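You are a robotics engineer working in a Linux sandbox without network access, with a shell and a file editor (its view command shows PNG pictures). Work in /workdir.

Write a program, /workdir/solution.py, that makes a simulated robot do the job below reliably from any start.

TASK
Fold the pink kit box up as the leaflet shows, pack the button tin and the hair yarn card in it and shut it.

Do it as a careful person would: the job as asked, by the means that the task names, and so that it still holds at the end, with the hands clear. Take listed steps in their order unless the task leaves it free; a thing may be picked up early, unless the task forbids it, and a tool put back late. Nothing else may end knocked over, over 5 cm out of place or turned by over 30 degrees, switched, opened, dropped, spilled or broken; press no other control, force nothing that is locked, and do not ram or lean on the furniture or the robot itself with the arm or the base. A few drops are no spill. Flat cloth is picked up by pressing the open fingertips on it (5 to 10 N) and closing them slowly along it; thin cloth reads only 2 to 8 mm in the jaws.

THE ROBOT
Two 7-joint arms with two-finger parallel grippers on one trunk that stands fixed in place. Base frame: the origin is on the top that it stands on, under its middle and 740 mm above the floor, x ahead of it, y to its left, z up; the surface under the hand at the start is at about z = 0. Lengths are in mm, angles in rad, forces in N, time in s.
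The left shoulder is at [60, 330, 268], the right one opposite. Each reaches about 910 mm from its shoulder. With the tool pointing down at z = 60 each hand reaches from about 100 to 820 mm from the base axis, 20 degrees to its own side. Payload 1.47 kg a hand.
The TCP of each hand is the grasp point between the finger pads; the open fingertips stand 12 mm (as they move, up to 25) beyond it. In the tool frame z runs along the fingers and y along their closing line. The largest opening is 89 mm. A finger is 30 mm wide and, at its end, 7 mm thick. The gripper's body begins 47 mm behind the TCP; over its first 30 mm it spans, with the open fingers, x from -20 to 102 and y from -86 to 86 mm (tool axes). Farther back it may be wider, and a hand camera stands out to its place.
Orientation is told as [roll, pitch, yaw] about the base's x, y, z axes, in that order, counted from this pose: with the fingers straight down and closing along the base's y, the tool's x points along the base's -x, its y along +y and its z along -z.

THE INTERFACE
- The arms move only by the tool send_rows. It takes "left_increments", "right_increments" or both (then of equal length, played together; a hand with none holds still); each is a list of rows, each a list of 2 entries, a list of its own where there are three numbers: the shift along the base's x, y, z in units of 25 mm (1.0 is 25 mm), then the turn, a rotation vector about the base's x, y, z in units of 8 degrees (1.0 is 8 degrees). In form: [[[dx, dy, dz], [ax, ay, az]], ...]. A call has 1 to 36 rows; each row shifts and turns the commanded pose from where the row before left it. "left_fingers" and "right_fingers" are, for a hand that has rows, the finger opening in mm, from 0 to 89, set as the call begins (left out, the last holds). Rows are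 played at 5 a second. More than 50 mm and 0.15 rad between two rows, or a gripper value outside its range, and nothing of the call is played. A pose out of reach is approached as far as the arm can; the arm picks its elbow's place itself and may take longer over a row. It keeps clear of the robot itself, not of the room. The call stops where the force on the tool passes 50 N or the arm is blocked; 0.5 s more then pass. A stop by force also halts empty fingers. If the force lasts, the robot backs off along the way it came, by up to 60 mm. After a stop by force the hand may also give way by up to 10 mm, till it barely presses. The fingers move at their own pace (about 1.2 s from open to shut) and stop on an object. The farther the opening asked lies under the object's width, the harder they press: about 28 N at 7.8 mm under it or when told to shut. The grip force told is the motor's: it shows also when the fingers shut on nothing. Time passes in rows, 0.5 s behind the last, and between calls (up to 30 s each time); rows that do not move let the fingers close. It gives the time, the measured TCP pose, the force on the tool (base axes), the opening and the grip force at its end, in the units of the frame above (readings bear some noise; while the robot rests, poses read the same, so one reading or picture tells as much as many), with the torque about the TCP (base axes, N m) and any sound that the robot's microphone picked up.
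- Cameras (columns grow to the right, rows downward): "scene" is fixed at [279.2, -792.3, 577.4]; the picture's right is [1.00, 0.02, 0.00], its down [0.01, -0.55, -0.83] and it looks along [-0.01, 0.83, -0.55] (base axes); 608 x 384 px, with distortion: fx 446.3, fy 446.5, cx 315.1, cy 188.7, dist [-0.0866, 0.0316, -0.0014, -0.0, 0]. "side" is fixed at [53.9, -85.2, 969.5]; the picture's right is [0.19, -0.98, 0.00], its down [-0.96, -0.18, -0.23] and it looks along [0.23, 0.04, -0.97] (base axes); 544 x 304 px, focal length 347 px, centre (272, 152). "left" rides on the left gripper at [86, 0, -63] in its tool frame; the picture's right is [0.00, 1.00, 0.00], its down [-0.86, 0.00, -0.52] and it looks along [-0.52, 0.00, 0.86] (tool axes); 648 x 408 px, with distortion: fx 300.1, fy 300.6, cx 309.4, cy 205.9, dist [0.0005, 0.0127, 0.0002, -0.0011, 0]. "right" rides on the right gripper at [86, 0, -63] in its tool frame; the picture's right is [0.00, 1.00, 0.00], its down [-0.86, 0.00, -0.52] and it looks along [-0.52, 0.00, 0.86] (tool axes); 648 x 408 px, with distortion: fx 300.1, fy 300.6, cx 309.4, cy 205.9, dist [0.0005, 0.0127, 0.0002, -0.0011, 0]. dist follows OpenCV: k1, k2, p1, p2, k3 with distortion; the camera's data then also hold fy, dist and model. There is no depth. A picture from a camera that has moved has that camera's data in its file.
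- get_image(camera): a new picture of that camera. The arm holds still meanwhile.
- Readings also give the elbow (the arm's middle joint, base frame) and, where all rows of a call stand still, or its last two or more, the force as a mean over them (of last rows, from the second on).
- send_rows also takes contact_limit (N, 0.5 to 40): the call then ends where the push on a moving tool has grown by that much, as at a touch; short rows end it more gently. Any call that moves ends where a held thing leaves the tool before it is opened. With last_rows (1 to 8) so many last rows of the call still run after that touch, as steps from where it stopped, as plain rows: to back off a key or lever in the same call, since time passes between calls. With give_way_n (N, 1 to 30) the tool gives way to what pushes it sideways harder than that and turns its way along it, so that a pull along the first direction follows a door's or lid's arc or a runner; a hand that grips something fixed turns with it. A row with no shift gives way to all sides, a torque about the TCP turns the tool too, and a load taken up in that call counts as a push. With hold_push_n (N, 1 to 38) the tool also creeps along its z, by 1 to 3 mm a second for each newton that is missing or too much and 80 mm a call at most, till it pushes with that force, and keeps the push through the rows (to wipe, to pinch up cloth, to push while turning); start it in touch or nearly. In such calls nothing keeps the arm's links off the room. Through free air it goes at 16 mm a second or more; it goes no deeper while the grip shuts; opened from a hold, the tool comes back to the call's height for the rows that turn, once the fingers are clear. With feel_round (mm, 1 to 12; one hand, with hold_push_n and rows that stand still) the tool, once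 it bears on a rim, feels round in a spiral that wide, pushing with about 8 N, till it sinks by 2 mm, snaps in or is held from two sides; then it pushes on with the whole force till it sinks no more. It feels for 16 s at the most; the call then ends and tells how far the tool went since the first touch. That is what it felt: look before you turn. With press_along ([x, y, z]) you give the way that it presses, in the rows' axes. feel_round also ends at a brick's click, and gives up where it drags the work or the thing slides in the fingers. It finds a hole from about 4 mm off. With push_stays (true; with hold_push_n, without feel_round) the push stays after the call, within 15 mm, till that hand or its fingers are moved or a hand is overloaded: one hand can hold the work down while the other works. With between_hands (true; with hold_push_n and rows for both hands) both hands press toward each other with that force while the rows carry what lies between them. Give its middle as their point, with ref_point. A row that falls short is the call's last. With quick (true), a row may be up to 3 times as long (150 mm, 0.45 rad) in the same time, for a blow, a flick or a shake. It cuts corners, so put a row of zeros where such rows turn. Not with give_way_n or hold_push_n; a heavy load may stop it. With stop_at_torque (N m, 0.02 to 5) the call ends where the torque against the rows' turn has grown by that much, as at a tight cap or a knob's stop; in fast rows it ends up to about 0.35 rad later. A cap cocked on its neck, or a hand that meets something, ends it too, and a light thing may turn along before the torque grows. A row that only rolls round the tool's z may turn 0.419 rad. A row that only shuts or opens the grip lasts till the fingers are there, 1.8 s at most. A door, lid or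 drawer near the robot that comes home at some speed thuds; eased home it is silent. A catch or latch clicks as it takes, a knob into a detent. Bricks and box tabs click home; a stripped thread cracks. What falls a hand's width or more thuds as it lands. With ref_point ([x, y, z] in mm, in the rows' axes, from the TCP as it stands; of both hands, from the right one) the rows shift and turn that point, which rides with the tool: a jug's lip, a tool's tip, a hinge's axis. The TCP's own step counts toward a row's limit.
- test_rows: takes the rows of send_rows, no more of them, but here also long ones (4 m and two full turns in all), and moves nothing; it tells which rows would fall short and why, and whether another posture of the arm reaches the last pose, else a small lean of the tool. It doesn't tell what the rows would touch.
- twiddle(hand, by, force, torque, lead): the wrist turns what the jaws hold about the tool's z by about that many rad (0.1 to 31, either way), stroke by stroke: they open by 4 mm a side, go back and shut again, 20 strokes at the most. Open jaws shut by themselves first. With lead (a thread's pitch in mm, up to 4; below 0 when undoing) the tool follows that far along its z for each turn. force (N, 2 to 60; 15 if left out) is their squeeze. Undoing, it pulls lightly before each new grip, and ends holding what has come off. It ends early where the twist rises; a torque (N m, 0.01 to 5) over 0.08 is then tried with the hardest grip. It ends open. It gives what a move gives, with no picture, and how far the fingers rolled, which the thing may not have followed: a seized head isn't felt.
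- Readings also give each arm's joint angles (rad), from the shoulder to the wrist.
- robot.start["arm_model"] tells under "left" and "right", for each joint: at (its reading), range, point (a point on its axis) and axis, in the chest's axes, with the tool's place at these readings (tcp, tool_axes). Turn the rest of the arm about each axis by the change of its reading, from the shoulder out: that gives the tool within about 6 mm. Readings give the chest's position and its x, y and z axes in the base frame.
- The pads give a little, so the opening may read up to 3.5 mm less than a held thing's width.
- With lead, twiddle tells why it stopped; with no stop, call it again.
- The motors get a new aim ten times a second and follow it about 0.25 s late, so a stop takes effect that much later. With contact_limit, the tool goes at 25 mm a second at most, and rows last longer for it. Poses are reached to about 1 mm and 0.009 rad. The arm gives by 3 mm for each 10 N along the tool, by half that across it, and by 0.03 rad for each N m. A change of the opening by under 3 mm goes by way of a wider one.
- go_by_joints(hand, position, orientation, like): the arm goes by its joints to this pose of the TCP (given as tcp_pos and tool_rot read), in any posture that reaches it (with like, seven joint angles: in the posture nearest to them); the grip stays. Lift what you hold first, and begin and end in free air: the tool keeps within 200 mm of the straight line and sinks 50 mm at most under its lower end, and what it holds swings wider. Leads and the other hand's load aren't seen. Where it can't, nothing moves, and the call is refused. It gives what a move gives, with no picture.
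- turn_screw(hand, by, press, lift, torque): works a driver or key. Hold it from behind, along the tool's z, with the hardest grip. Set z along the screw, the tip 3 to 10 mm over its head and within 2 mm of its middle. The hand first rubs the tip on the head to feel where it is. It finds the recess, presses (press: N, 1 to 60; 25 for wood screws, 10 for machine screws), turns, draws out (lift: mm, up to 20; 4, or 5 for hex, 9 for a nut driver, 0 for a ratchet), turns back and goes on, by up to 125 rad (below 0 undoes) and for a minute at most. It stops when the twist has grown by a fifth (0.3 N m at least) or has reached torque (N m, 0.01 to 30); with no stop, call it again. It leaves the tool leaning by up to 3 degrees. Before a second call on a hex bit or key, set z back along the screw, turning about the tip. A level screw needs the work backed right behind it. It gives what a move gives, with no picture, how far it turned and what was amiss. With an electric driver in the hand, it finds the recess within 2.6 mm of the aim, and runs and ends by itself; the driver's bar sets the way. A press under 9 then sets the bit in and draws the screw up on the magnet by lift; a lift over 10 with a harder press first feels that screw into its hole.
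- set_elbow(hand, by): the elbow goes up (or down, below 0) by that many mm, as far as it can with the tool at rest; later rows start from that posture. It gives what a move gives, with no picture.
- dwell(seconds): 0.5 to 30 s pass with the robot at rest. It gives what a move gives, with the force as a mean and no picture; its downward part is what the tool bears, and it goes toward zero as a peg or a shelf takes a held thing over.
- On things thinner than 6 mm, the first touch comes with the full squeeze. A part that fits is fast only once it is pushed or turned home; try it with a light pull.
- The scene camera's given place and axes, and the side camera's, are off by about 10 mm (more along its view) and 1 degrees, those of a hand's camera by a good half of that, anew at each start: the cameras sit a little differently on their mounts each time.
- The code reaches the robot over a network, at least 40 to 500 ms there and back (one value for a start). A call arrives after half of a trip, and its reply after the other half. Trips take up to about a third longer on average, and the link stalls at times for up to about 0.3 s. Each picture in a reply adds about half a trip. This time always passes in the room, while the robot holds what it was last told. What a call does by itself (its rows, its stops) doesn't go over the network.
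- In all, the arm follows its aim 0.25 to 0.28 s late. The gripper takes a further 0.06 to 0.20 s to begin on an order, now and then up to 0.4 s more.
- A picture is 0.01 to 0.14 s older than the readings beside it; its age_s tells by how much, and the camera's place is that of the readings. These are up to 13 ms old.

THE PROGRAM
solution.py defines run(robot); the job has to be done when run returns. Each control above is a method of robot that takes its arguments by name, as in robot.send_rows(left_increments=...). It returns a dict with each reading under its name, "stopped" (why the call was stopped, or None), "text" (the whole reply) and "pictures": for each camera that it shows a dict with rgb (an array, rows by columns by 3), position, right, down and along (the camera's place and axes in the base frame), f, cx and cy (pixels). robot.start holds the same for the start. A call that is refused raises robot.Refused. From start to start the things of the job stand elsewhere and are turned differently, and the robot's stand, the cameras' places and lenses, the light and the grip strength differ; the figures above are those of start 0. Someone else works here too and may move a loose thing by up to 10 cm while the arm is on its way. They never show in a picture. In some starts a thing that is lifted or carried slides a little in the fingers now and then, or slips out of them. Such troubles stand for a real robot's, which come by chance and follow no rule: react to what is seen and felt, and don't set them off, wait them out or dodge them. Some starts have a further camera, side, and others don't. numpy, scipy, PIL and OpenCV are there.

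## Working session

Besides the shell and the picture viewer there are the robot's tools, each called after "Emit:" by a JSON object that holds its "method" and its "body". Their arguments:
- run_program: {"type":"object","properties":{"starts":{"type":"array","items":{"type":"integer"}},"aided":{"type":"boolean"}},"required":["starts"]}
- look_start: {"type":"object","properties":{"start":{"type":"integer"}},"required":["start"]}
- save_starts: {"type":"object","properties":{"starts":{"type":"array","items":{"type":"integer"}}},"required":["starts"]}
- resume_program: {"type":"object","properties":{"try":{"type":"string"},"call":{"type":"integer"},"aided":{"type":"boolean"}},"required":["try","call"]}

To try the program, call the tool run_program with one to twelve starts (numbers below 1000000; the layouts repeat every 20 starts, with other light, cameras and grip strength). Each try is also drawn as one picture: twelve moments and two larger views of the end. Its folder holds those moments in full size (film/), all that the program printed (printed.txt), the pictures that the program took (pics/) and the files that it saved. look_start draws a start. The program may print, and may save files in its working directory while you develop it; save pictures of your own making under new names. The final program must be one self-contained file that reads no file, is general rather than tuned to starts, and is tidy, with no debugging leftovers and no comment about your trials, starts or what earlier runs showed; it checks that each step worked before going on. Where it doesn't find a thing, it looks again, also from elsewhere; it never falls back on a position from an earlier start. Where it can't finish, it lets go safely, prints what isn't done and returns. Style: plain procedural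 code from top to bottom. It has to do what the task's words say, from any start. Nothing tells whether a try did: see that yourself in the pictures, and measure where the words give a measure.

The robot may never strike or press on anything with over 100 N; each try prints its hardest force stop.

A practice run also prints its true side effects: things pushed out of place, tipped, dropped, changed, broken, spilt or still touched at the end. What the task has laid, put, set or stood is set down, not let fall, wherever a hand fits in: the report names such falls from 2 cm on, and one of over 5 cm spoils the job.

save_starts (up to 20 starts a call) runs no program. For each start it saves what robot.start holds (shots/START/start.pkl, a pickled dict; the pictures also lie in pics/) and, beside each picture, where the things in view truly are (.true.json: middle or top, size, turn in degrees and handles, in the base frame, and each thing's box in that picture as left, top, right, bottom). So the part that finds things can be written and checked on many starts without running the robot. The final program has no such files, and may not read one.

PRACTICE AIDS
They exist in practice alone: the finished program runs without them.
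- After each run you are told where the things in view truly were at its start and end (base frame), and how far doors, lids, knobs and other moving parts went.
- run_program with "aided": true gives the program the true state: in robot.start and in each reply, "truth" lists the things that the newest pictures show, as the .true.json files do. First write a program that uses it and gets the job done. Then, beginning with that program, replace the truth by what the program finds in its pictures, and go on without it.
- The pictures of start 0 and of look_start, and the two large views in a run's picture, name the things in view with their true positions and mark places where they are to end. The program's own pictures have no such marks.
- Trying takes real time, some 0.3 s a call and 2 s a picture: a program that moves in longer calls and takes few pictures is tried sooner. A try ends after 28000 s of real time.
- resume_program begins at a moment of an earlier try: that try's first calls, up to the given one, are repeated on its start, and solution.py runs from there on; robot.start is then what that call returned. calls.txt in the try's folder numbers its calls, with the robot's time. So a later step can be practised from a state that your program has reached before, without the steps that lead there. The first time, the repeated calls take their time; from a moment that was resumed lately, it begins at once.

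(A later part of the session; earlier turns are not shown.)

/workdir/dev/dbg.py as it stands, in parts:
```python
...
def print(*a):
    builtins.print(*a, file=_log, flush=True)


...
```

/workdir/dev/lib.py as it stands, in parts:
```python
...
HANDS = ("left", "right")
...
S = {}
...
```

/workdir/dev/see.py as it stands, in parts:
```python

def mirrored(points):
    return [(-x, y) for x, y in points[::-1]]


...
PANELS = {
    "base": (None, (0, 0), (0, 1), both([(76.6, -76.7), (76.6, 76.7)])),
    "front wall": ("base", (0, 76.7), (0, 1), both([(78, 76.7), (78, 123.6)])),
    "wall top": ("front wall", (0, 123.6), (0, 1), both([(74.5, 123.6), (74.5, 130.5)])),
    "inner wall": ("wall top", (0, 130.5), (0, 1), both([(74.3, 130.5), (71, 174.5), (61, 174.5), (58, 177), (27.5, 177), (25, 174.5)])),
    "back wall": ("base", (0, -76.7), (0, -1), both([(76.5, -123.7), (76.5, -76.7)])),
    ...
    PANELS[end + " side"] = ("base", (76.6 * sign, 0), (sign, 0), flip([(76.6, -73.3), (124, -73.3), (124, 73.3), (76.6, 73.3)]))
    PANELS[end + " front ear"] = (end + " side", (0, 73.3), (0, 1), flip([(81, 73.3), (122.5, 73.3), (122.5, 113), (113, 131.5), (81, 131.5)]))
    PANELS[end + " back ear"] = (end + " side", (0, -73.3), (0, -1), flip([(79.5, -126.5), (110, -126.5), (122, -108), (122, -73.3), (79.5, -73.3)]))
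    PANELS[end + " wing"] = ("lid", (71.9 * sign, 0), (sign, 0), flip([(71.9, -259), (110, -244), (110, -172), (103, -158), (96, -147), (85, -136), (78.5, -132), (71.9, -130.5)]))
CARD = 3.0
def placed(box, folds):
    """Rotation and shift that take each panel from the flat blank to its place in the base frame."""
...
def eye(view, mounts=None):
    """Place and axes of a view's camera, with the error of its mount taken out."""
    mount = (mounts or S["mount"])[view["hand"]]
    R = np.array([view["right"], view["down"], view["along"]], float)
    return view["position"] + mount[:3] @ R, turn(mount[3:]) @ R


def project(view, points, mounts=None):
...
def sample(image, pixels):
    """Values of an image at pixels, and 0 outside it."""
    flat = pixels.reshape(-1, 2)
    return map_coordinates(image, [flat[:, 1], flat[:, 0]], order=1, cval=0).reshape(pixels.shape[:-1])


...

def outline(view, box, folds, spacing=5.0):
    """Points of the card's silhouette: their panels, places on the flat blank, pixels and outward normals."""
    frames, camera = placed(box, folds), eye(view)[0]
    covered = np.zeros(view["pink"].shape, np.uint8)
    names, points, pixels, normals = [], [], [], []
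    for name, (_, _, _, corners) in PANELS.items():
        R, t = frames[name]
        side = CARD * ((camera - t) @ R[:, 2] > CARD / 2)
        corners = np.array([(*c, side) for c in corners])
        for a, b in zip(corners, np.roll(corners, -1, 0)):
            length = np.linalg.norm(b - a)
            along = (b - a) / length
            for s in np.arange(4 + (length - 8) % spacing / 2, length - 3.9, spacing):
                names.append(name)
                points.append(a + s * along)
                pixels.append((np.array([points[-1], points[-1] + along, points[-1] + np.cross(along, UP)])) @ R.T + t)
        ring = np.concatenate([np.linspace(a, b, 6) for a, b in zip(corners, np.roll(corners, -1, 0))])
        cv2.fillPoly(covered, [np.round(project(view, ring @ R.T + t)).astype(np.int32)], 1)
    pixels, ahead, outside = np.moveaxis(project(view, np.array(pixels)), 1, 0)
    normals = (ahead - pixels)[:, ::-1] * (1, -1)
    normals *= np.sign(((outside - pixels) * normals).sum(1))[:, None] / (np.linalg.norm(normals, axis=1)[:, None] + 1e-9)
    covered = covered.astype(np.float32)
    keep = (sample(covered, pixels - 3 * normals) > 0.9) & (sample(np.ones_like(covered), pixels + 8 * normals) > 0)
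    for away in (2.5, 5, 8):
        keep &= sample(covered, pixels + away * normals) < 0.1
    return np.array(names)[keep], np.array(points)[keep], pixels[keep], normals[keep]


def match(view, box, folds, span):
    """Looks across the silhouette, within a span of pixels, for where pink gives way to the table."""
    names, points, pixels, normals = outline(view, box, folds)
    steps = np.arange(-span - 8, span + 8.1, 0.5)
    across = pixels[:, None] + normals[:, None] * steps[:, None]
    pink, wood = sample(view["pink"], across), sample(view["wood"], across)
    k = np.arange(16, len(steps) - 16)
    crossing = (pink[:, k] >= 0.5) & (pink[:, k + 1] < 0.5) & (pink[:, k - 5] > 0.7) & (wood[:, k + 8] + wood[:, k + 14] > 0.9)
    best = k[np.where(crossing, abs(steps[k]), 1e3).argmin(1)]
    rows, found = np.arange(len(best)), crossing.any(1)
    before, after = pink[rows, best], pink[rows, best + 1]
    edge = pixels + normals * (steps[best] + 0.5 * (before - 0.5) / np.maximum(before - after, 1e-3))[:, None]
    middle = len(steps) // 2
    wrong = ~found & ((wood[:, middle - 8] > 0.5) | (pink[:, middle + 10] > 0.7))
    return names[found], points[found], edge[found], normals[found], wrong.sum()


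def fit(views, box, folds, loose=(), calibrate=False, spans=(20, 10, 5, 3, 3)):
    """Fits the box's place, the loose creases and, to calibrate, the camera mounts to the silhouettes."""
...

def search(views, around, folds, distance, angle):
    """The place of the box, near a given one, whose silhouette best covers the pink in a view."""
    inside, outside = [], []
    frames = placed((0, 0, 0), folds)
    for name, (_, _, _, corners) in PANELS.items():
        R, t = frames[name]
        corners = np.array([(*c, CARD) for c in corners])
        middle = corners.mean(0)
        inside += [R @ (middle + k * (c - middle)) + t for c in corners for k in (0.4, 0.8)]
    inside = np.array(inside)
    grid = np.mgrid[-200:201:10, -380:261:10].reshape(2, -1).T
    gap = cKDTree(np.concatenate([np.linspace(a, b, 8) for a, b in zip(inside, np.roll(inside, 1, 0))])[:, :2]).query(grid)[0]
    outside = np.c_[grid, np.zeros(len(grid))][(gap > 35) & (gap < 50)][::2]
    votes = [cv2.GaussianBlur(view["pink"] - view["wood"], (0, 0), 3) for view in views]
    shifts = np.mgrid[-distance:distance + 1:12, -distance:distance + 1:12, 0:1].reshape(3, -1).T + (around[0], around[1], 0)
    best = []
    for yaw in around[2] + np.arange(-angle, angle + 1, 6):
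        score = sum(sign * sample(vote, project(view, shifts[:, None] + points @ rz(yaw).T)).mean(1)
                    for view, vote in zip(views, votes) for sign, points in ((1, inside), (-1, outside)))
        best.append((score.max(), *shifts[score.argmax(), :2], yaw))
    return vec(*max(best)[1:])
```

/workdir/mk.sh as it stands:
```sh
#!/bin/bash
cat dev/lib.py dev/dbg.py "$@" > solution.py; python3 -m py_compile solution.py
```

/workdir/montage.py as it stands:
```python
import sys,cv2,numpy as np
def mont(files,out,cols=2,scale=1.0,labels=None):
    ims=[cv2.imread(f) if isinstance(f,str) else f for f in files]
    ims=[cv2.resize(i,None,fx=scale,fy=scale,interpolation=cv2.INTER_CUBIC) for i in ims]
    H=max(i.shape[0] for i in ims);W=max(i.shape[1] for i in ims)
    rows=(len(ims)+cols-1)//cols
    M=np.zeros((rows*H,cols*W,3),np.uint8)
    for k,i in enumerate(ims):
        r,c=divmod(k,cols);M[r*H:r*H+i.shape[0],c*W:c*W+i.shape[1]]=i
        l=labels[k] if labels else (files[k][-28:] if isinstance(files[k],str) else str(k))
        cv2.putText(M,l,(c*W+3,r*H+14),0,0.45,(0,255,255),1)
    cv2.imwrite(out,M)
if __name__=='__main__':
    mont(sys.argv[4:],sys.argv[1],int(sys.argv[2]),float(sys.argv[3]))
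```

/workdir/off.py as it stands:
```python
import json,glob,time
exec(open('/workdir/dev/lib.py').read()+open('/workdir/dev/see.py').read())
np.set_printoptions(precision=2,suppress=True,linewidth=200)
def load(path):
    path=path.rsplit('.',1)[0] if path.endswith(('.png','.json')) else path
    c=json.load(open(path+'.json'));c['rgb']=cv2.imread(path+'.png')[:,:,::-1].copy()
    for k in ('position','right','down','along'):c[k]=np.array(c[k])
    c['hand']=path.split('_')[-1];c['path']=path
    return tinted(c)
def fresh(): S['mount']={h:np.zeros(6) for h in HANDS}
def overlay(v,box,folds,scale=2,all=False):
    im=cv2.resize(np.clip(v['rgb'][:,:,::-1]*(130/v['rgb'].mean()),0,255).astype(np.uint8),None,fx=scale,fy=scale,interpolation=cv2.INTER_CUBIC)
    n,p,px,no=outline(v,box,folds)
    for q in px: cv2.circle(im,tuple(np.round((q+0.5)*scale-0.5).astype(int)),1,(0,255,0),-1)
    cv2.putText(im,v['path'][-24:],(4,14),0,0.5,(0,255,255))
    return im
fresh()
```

View /workdir/v/a.png

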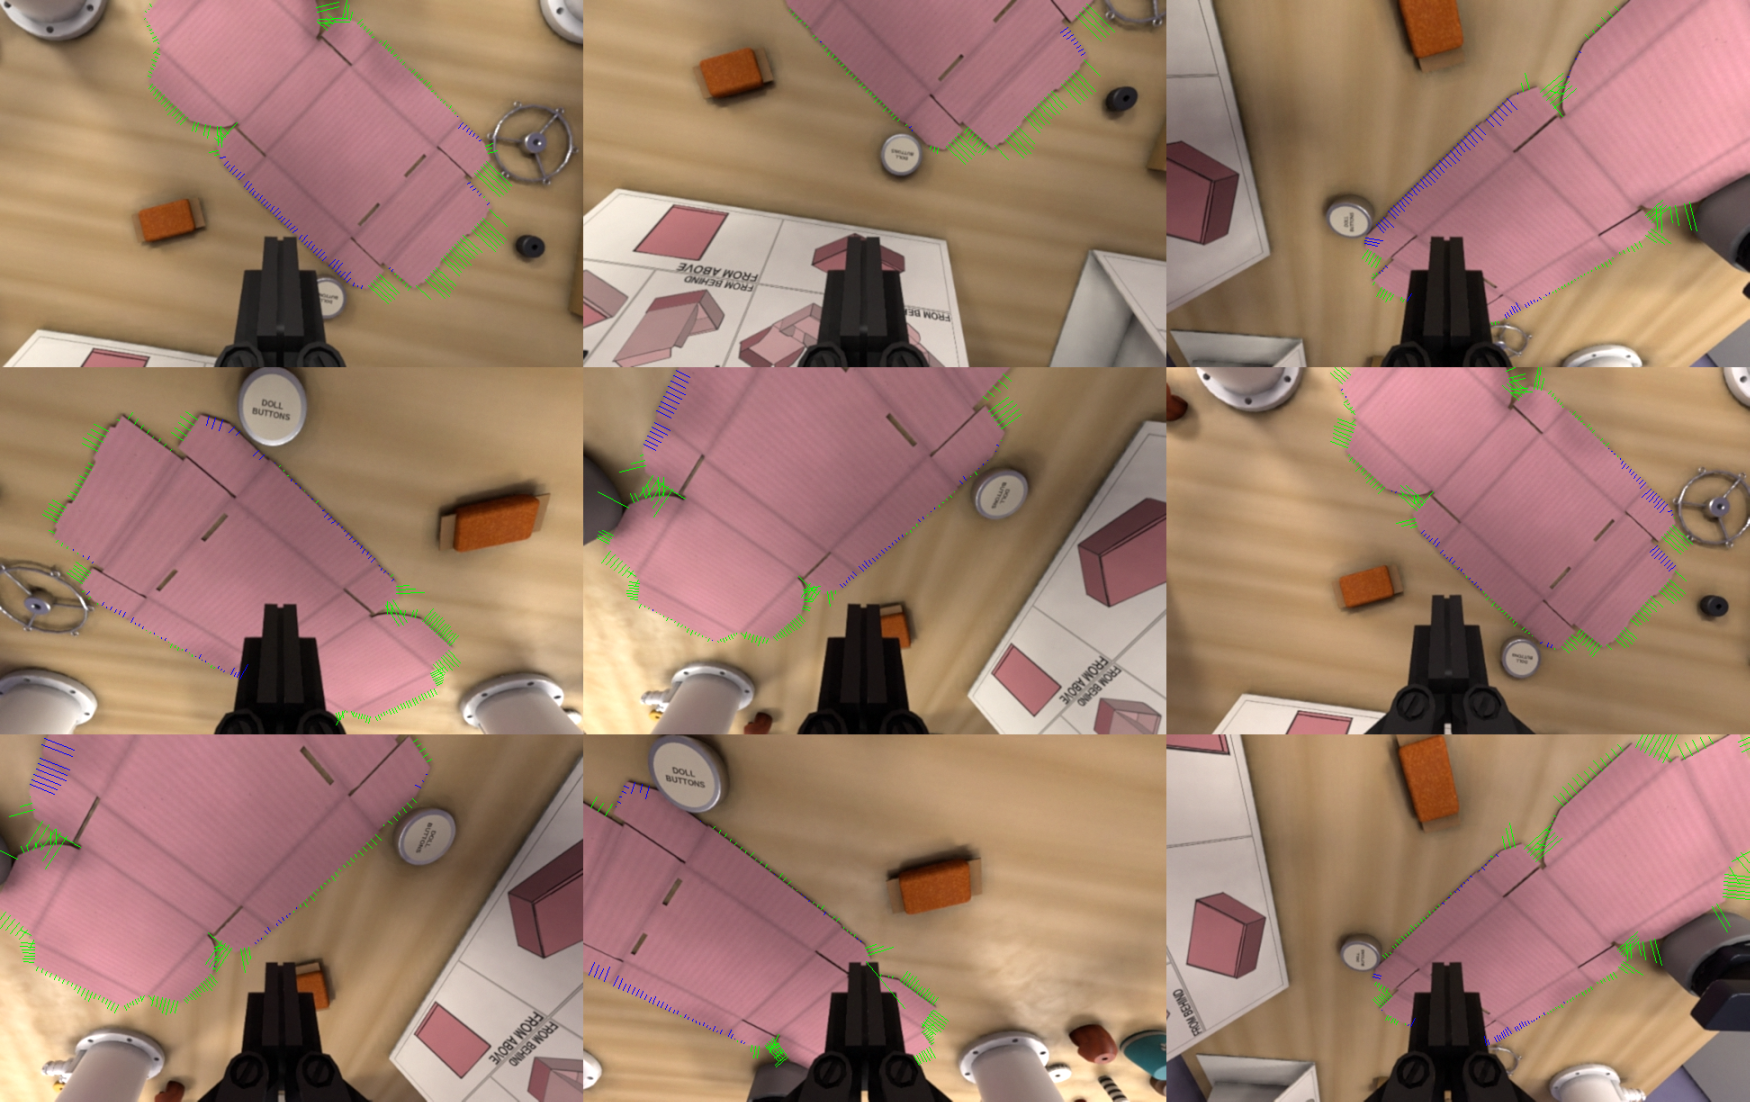

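```bash
cd /workdir; cat > /tmp/t7.py <<'EOF'
exec(open('/workdir/off.py').read())
import pickle
cal=pickle.load(open('v/cal.pkl','rb'));T=[]
for s,(box,m) in cal.items():
    S['mount']=dict(m)
    for h in HANDS:
        V=[load(f) for f in sorted(glob.glob(f'runs/037_start{s}/pics/*{h}.png')) if '000_' not in f]
        L=np.mean([v['rgb'].astype(float).mean(-1) for v in V],0);v=V[0]
        y=v['right'];x=-0.856*v['down']-0.517*v['along'];z=np.cross(x,y)
        P=np.array([(15,-6,24.4),(15,6,24.4),(15,0,24.4),(-15,-6,24.4),(-15,6,24.4),(15,-6,0),(15,6,0)])
        px=project(v,v['position']+(P-(86,0,-63))@np.array([x,y,z]))
        u0,v0=px[2].round().astype(int)
        k=4;im=cv2.resize(np.clip(L[v0-20:v0+70,u0-45:u0+45]*2.5,0,255).astype(np.uint8),None,fx=k,fy=k,interpolation=cv2.INTER_CUBIC);im=cv2.cvtColor(im,8)
        for q in px: cv2.circle(im,tuple(((q-(u0-45,v0-20)+.5)*k).astype(int)),2,(0,255,0),-1)
        T.append(im)
cv2.imwrite('v/a.png',np.vstack([np.hstack(T[0::2]),np.hstack(T[1::2])]))
EOF
python3 /tmp/t7.py
```

```text
(no output)
```

View /workdir/v/a.png

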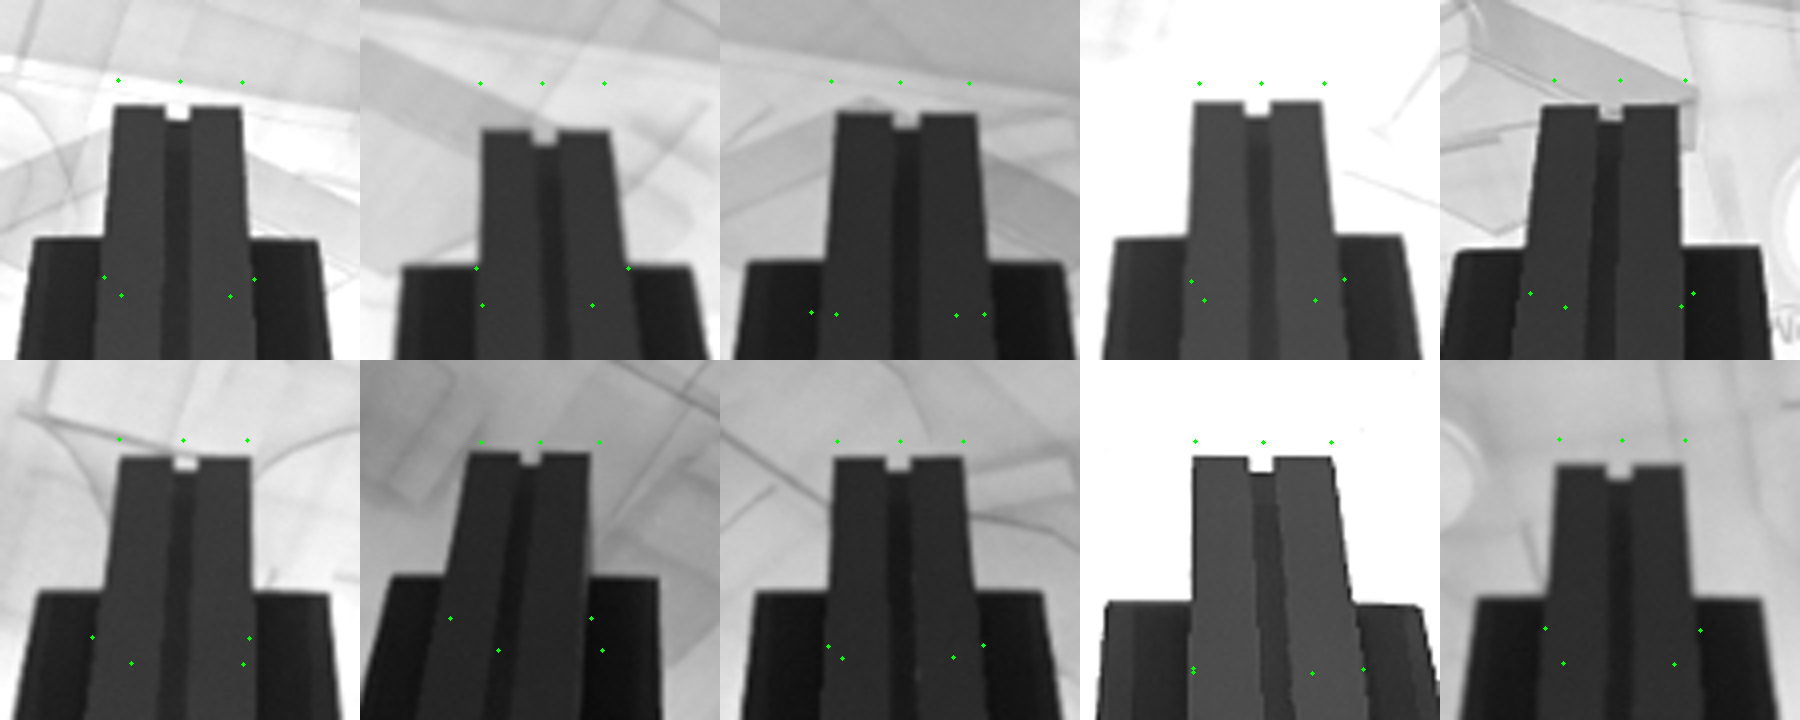

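```bash
cd /workdir; mkdir -p old; cp -r dev old/dev_ctx3
cat > dev/lib.py <<'EOF'
"""Folds the pink kit box from its flat blank, packs the button tin and the hair yarn card, and shuts the lid.

Lengths are in mm and angles in degrees. The box frame has its origin under the middle of the base panel, +Y towards
the front wall, -Y towards the lid and +X towards the far side. A place of the box is (x, y, yaw) in the base frame.
A pose of a hand is (x, y, z, yaw, lean towards x, lean towards y) in the base frame.
"""
import cv2
import numpy as np
from scipy.ndimage import map_coordinates
from scipy.spatial.transform import Rotation

HANDS = ("left", "right")
DOWN = np.diag([-1.0, 1.0, -1.0])
UP = np.array([0.0, 0.0, 1.0])
ORIGIN = np.zeros(3)
MID_YAW = {"left": 145.0, "right": -145.0}
HOME = {"left": (480, 240, 265), "right": (500, -400, 265)}
HEEL, TOE = (-15, 0), (15, 0)  # the ends of the fingertips' edge, away from the hand's camera and towards it

S = {}  # what is known: the last reply, the hands' aims, the camera mounts, the box's place and its folds


class Setback(Exception):
    """An attempt has failed and may be made again."""


class Stuck(Exception):
    """A step cannot be finished."""


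# ---------------------------------------------------------------- Frames and readings

def vec(*values):
    return np.array(values, float)


def turn(rotvec):
    return Rotation.from_rotvec(np.radians(rotvec)).as_matrix()


def rz(angle):
    return turn([0, 0, angle])


def to_base(point, box=None):
    box = S["box"] if box is None else box
    return np.asarray(point, float) @ rz(box[2]).T + vec(box[0], box[1], 0)


def to_box(point, box=None):
    box = S["box"] if box is None else box
    return (np.asarray(point, float) - vec(box[0], box[1], 0)) @ rz(box[2])


def axes(pose):
    return turn([-pose[5], pose[4], 0]) @ rz(pose[3]) @ DOWN


def within_wrist(yaw, hand):
    return (yaw - MID_YAW[hand] + 180) % 360 - 180 + MID_YAW[hand]


def measured(hand):
    R = Rotation.from_euler("xyz", S["last"][hand + "_tool_rot"]).as_matrix()
    side = np.hypot(R[0, 2], R[1, 2])
    lean = R[:2, 2] / max(side, 1e-9) * np.degrees(np.arctan2(side, R[2, 2]))
    flat = turn([lean[1], -lean[0], 0]) @ R
    return vec(*S["last"][hand + "_tcp_pos"], within_wrist(np.degrees(np.arctan2(flat[1, 0], flat[0, 0])), hand), *lean)


def width(hand):
    return S["last"][hand + "_grip_width"]


def tip_length(opening):
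    """How far the fingertips stand beyond the TCP; they swing on links."""
    return np.sqrt(55.0 ** 2 - (opening / 2 - 9.0) ** 2) - 29.9


def tip(hand, offset=(0, 0)):
    """Where the fingertips are, in the box frame."""
    pose = measured(hand)
    return to_box(pose[:3] + axes(pose) @ vec(*offset, tip_length(width(hand))))


def force(hand):
    """The force on a hand, in the box frame."""
    return np.array(S["last"].get(hand + "_mean force", S["last"][hand + "_wrist_force"])) @ rz(S["box"][2])


def heading(direction, hand):
    """The yaw, in the box frame, that puts a hand's camera on the given side of its fingers."""
    return within_wrist(np.degrees(np.arctan2(-direction[1], -direction[0])) + S["box"][2], hand) - S["box"][2]


def at(point, yaw=0, lean=(0, 0), opening=0, offset=(0, 0), box=None):
    """The pose that puts the fingertips, or a point offset from them in the tool's x and y, at a point of the box frame."""
    box = S["box"] if box is None else box
    pose = vec(0, 0, 0, yaw + box[2], *(rz(box[2])[:2, :2] @ lean))
    pose[:3] = to_base(point, box) - axes(pose) @ vec(*offset, tip_length(opening))
    return pose


def shifted(pose, shift):
    return pose + vec(*(rz(S["box"][2]) @ shift), 0, 0, 0)


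def polar(hinge, radius, angle, behind=0.0):
    """(Y, z) of a point on or behind a panel that is folded up by an angle from lying towards -Y."""
    a = np.radians(angle)
    return hinge[0] - radius * np.cos(a) - behind * np.sin(a), hinge[1] + radius * np.sin(a) - behind * np.cos(a)


# ---------------------------------------------------------------- Moving

def move(hand, path, step=40, swing=8, rest=0, opening=None, may_stop=False, **options):
    """Plays straight legs through the poses, on from the hand's last aim. Tells whether it came to the end."""
    poses = [S["aim"][hand]]
    for goal in path if isinstance(path, list) else [path]:
        leg = goal - poses[-1]
        rows = max(1, int(np.ceil(max(np.linalg.norm(leg[:3]) / step, (abs(leg[3]) + np.hypot(*leg[4:])) / swing))))
        poses += list(np.linspace(poses[-1], goal, rows + 1)[1:])
    poses += poses[-1:] * rest
    if opening is not None:
        options[hand + "_fingers"] = float(opening)
    for first in range(0, len(poses) - 1, 36):
        part = poses[first:first + 37]
        options[hand + "_increments"] = [
            [((b - a)[:3] / 25).tolist(), (np.degrees(Rotation.from_matrix(axes(b) @ axes(a).T).as_rotvec()) / 8).tolist()]
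            for a, b in zip(part, part[1:])]
        reply = S["last"] = S["robot"].send_rows(**options)
        S["aim"][hand] = part[-1]
        if reply["stopped"] or "short by" in reply["text"]:
            S["aim"][hand] = measured(hand)
            if not may_stop:
                raise Setback(f"the {hand} hand was stopped: {reply['stopped'] or 'out of reach'}")
            return False
    return True


def go(hand, path, **options):
    """A move that is counted from the measured pose."""
    S["aim"][hand] = measured(hand)
    return move(hand, path, **options)


def nudge(hand, shift, step=4, rest=2, **options):
    return move(hand, shifted(S["aim"][hand], shift), step=step, rest=rest, **options)


def grip(hand, opening):
    move(hand, S["aim"][hand], opening=opening, may_stop=True)


def press(hand, newtons):
    """Sinks in small steps till the fingertips bear on what is under them."""
    for _ in range(14):
        lack = newtons - force(hand)[2]
        if lack < 0.15 * newtons:
            return
        nudge(hand, -UP * np.clip(lack * 0.22, 0.8, 3.0))
    raise Setback("nothing is felt under the fingers")


def lower(hand, pose):
    """Comes down to a pose that should be free, and stops at a touch."""
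    go(hand, pose, step=5, contact_limit=8)


def rise(hand, height):
    pose = measured(hand)
    pose[2] += max(0.0, height - tip(hand)[2])
    go(hand, pose, step=25, may_stop=True)


def go_home(hand, yaw=None):
    """Up and out to the hand's own side of the table, where it has room to turn."""
    pose = measured(hand)
    up = pose + vec(0, 0, max(0.0, 150 - pose[2]), 0, 0, 0)
    home = vec(*HOME[hand], pose[3], 0, 0)
    go(hand, [up, home] + ([] if yaw is None else [vec(*HOME[hand], yaw, 0, 0)]), may_stop=True)
    if S["last"][hand + "_elbow"][2] < 490:
        S["last"] = S["robot"].set_elbow(hand=hand, by=200)


def hover(hand, pose, height=110, opening=0):
    """Comes to rest over a pose, with the fingertips at about the given height."""
    if abs(pose[3] - measured(hand)[3]) > 45:
        go_home(hand, pose[3])
    start, over = measured(hand), pose.copy()
    over[2] = height + 24
    start[2] = max(start[2], over[2])
    go(hand, [start, over], rest=2, opening=opening)
EOF
python3 - <<'EOF'
s=open('/workdir/dev/see.py').read()
head=s[:s.index('def outline(')]
head=head.replace('\n\ndef mirrored','\n\n# ---------------------------------------------------------------- Seeing the box\n\ndef mirrored',1)
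head=head.replace('(110, -244), (110, -172), (103, -158), (96, -147), (85, -136), (78.5, -132), (71.9, -130.5)','(110.5, -244), (110.5, -172), (103.5, -158), (96.5, -146.5), (85.5, -135.5), (78.5, -131.5), (71.9, -130)')
head=head.replace('(79.5, -126.5), (110, -126.5), (122, -108), (122, -73.3)','(79.5, -127.2), (112.5, -127.2), (121.7, -108), (121.7, -73.3)').replace('(122.5, 73.3), (122.5, 113), (113, 131.5), (81, 131.5)','(122.2, 73.3), (122.2, 113), (112.6, 132), (81, 132)')
body='''def faces(view, box, folds):
    """For each panel: its name, the corners of its face towards the camera on the flat blank, and its frame."""
    frames, camera = placed(box, folds), eye(view)[0]
    for name, (_, _, _, corners) in PANELS.items():
        R, t = frames[name]
        yield name, np.array([(*c, CARD * ((camera - t) @ R[:, 2] > CARD / 2)) for c in corners]), R, t


def cover(view, box, folds):
    """The pixels of a view that the card would cover."""
    mask = np.zeros(view["pink"].shape, np.uint8)
    for _, corners, R, t in faces(view, box, folds):
        ring = np.linspace(corners, np.roll(corners, -1, 0), 5, axis=1).reshape(-1, 3)
        cv2.fillPoly(mask, [np.round(project(view, ring @ R.T + t)).astype(np.int32)], 1)
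    return mask.astype(np.float32)


def outline(view, box, folds):
    """Points along the card's silhouette: their panels, their places on the flat blank, pixels and outward normals."""
    names, points, spots = [], [], []
    for name, corners, R, t in faces(view, box, folds):
        for a, b in zip(corners, np.roll(corners, -1, 0)):
            length = np.linalg.norm(b - a)
            along = (b - a) / length
            row = a + along * np.arange(4 + (length - 8) % 4 / 2, length - 3.9, 4)[:, None]
            names += [name] * len(row)
            points.append(row)
            spots.append((row[:, None] + np.array([ORIGIN, along, (along[1], -along[0], 0)])) @ R.T + t)
    pixels, ahead, outside = np.moveaxis(project(view, np.concatenate(spots)), 1, 0)
    normals = (ahead - pixels)[:, ::-1] * (1, -1)
    normals *= np.sign(((outside - pixels) * normals).sum(1))[:, None] / (np.linalg.norm(normals, axis=1)[:, None] + 1e-9)
    mask = cover(view, box, folds)
    keep = (sample(mask, pixels - 3 * normals) > 0.9) & (sample(np.ones_like(mask), pixels + 8 * normals) > 0)
    for away in (2.5, 5, 8, 12):
        keep &= sample(mask, pixels + away * normals) < 0.1
    return np.array(names)[keep], np.concatenate(points)[keep], pixels[keep], normals[keep]


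'''
mid=s[s.index('def match('):s.index('def search(')]
tail='''def search(views, around, distance, angle):
    """The place of the box, near a given one, at which the card best covers the pink of the views."""
    cell, level = 6, 20
    low = vec(around[0] - distance - 420, around[1] - distance - 420, 0)
    side = 2 * (distance + 420) // cell + 1
    room = np.moveaxis(np.mgrid[:side, :side, :11], 0, -1) * (cell, cell, level) + low
    votes = sum(sample(cv2.GaussianBlur(v["pink"] - v["wood"], (0, 0), 3), project(v, room)) for v in views)
    frames, inside, plan = placed(ORIGIN, S["folds"]), [], np.zeros((81, 81), np.uint8)
    for name, (_, _, _, corners) in PANELS.items():
        R, t = frames[name]
        corners = np.array([(*c, CARD) for c in corners]) @ R.T + t
        inside += [corners.mean(0) + k * (corners - corners.mean(0)) for k in (0.4, 0.8)]
        cv2.fillPoly(plan, [np.round(corners[:, 1::-1] / 10 + 40).astype(np.int32)], 1)
    gap = cv2.distanceTransform(1 - plan, cv2.DIST_L2, 3)
    outside = np.argwhere(((gap > 2) & (gap < 3.5))[..., None]) * 10 - (400, 400, 0)
    shifts = np.mgrid[-distance:distance + 1:2 * cell, -distance:distance + 1:2 * cell, :1].reshape(3, -1).T + (*around[:2], 0)
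    best = []
    for yaw in around[2] + np.arange(-angle, angle + 1, 5):
        score = 0
        for sign, points in ((1, np.concatenate(inside)), (-1, outside)):
            index = np.round((shifts[:, None] + points @ rz(yaw).T - low) / (cell, cell, level)).astype(int)
            score = score + sign * votes[index[..., 0], index[..., 1], index[..., 2].clip(0, 10)].mean(1)
        best.append((score.max(), *shifts[score.argmax(), :2], yaw))
    return vec(*max(best)[1:])


def rough_folds(views, box, folds, loose):
    """For each loose crease, the angle at which the card best covers the pink of the views."""
    def score(trial):
        return sum((cover(v, box, trial) * (v["pink"] - v["wood"])).sum() for v in views)

    for name in loose:
        trials = [{**folds, name: angle} for angle in range(0, 101, 10)]
        best = max(trials, key=score)
        if score(best) > score(folds) + 150:
            folds = best
    return folds
'''
open('/workdir/dev/see.py','w').write(head+body+mid+tail)
EOF
cat > /tmp/t1.py <<'EOF'
exec(open('/workdir/off.py').read())
TR={0:(216,17,-17),3:(173,-74,-32),6:(256.1,39.2,-42.9),9:(329.8,4.9,-27),10:(185.1,-100.8,9.9)}
S['folds']={}
for s in TR:
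    fresh()
    V=[load(f) for f in sorted(glob.glob(f'runs/037_start{s}/pics/*.png')) if '000_' not in f and 'scene' not in f]
    t=time.time();b=search(V[:5],(270,-70,0),180,180);t1=time.time()
    r=fit(V,b,{},calibrate=True)
    print(s,b,r['box']-TR[s],'ag %.2f n%d bias %.2f med %.2f doubt %.2f'%(r['agree'],r['points'],r['bias'],r['rms'],r['doubt']),'%.1f %.1f'%(t1-t,time.time()-t1))
EOF
python3 /tmp/t1.py; python3 montage.py v/a.png 2 1 runs/037_start3/pics/011_left.png runs/037_start3/pics/006_left.png runs/037_start9/pics/006_left.png runs/037_start10/pics/003_left.png
```

```text
0 [210.  14. -15.] [ 0.9  -0.15  0.05] ag 0.99 n1782 bias -0.16 med 0.33 doubt 0.11 9.2 6.1
3 [174. -82. -30.] [ 1.4   2.35 -0.67] ag 0.95 n1459 bias 0.10 med 0.35 doubt 0.16 2.9 2.0
6 [258.  38. -45.] [-0.2   0.55  0.26] ag 0.97 n1699 bias 0.10 med 0.32 doubt 0.11 3.5 4.5
9 [330.   2. -25.] [ 0.67 -0.75  0.19] ag 0.95 n1789 bias -0.15 med 0.37 doubt 0.10 8.7 5.0
10 [ 186. -106.   10.] [ 1.   -0.11  0.45] ag 0.96 n1532 bias -0.18 med 0.35 doubt 0.13 2.9 2.2
```

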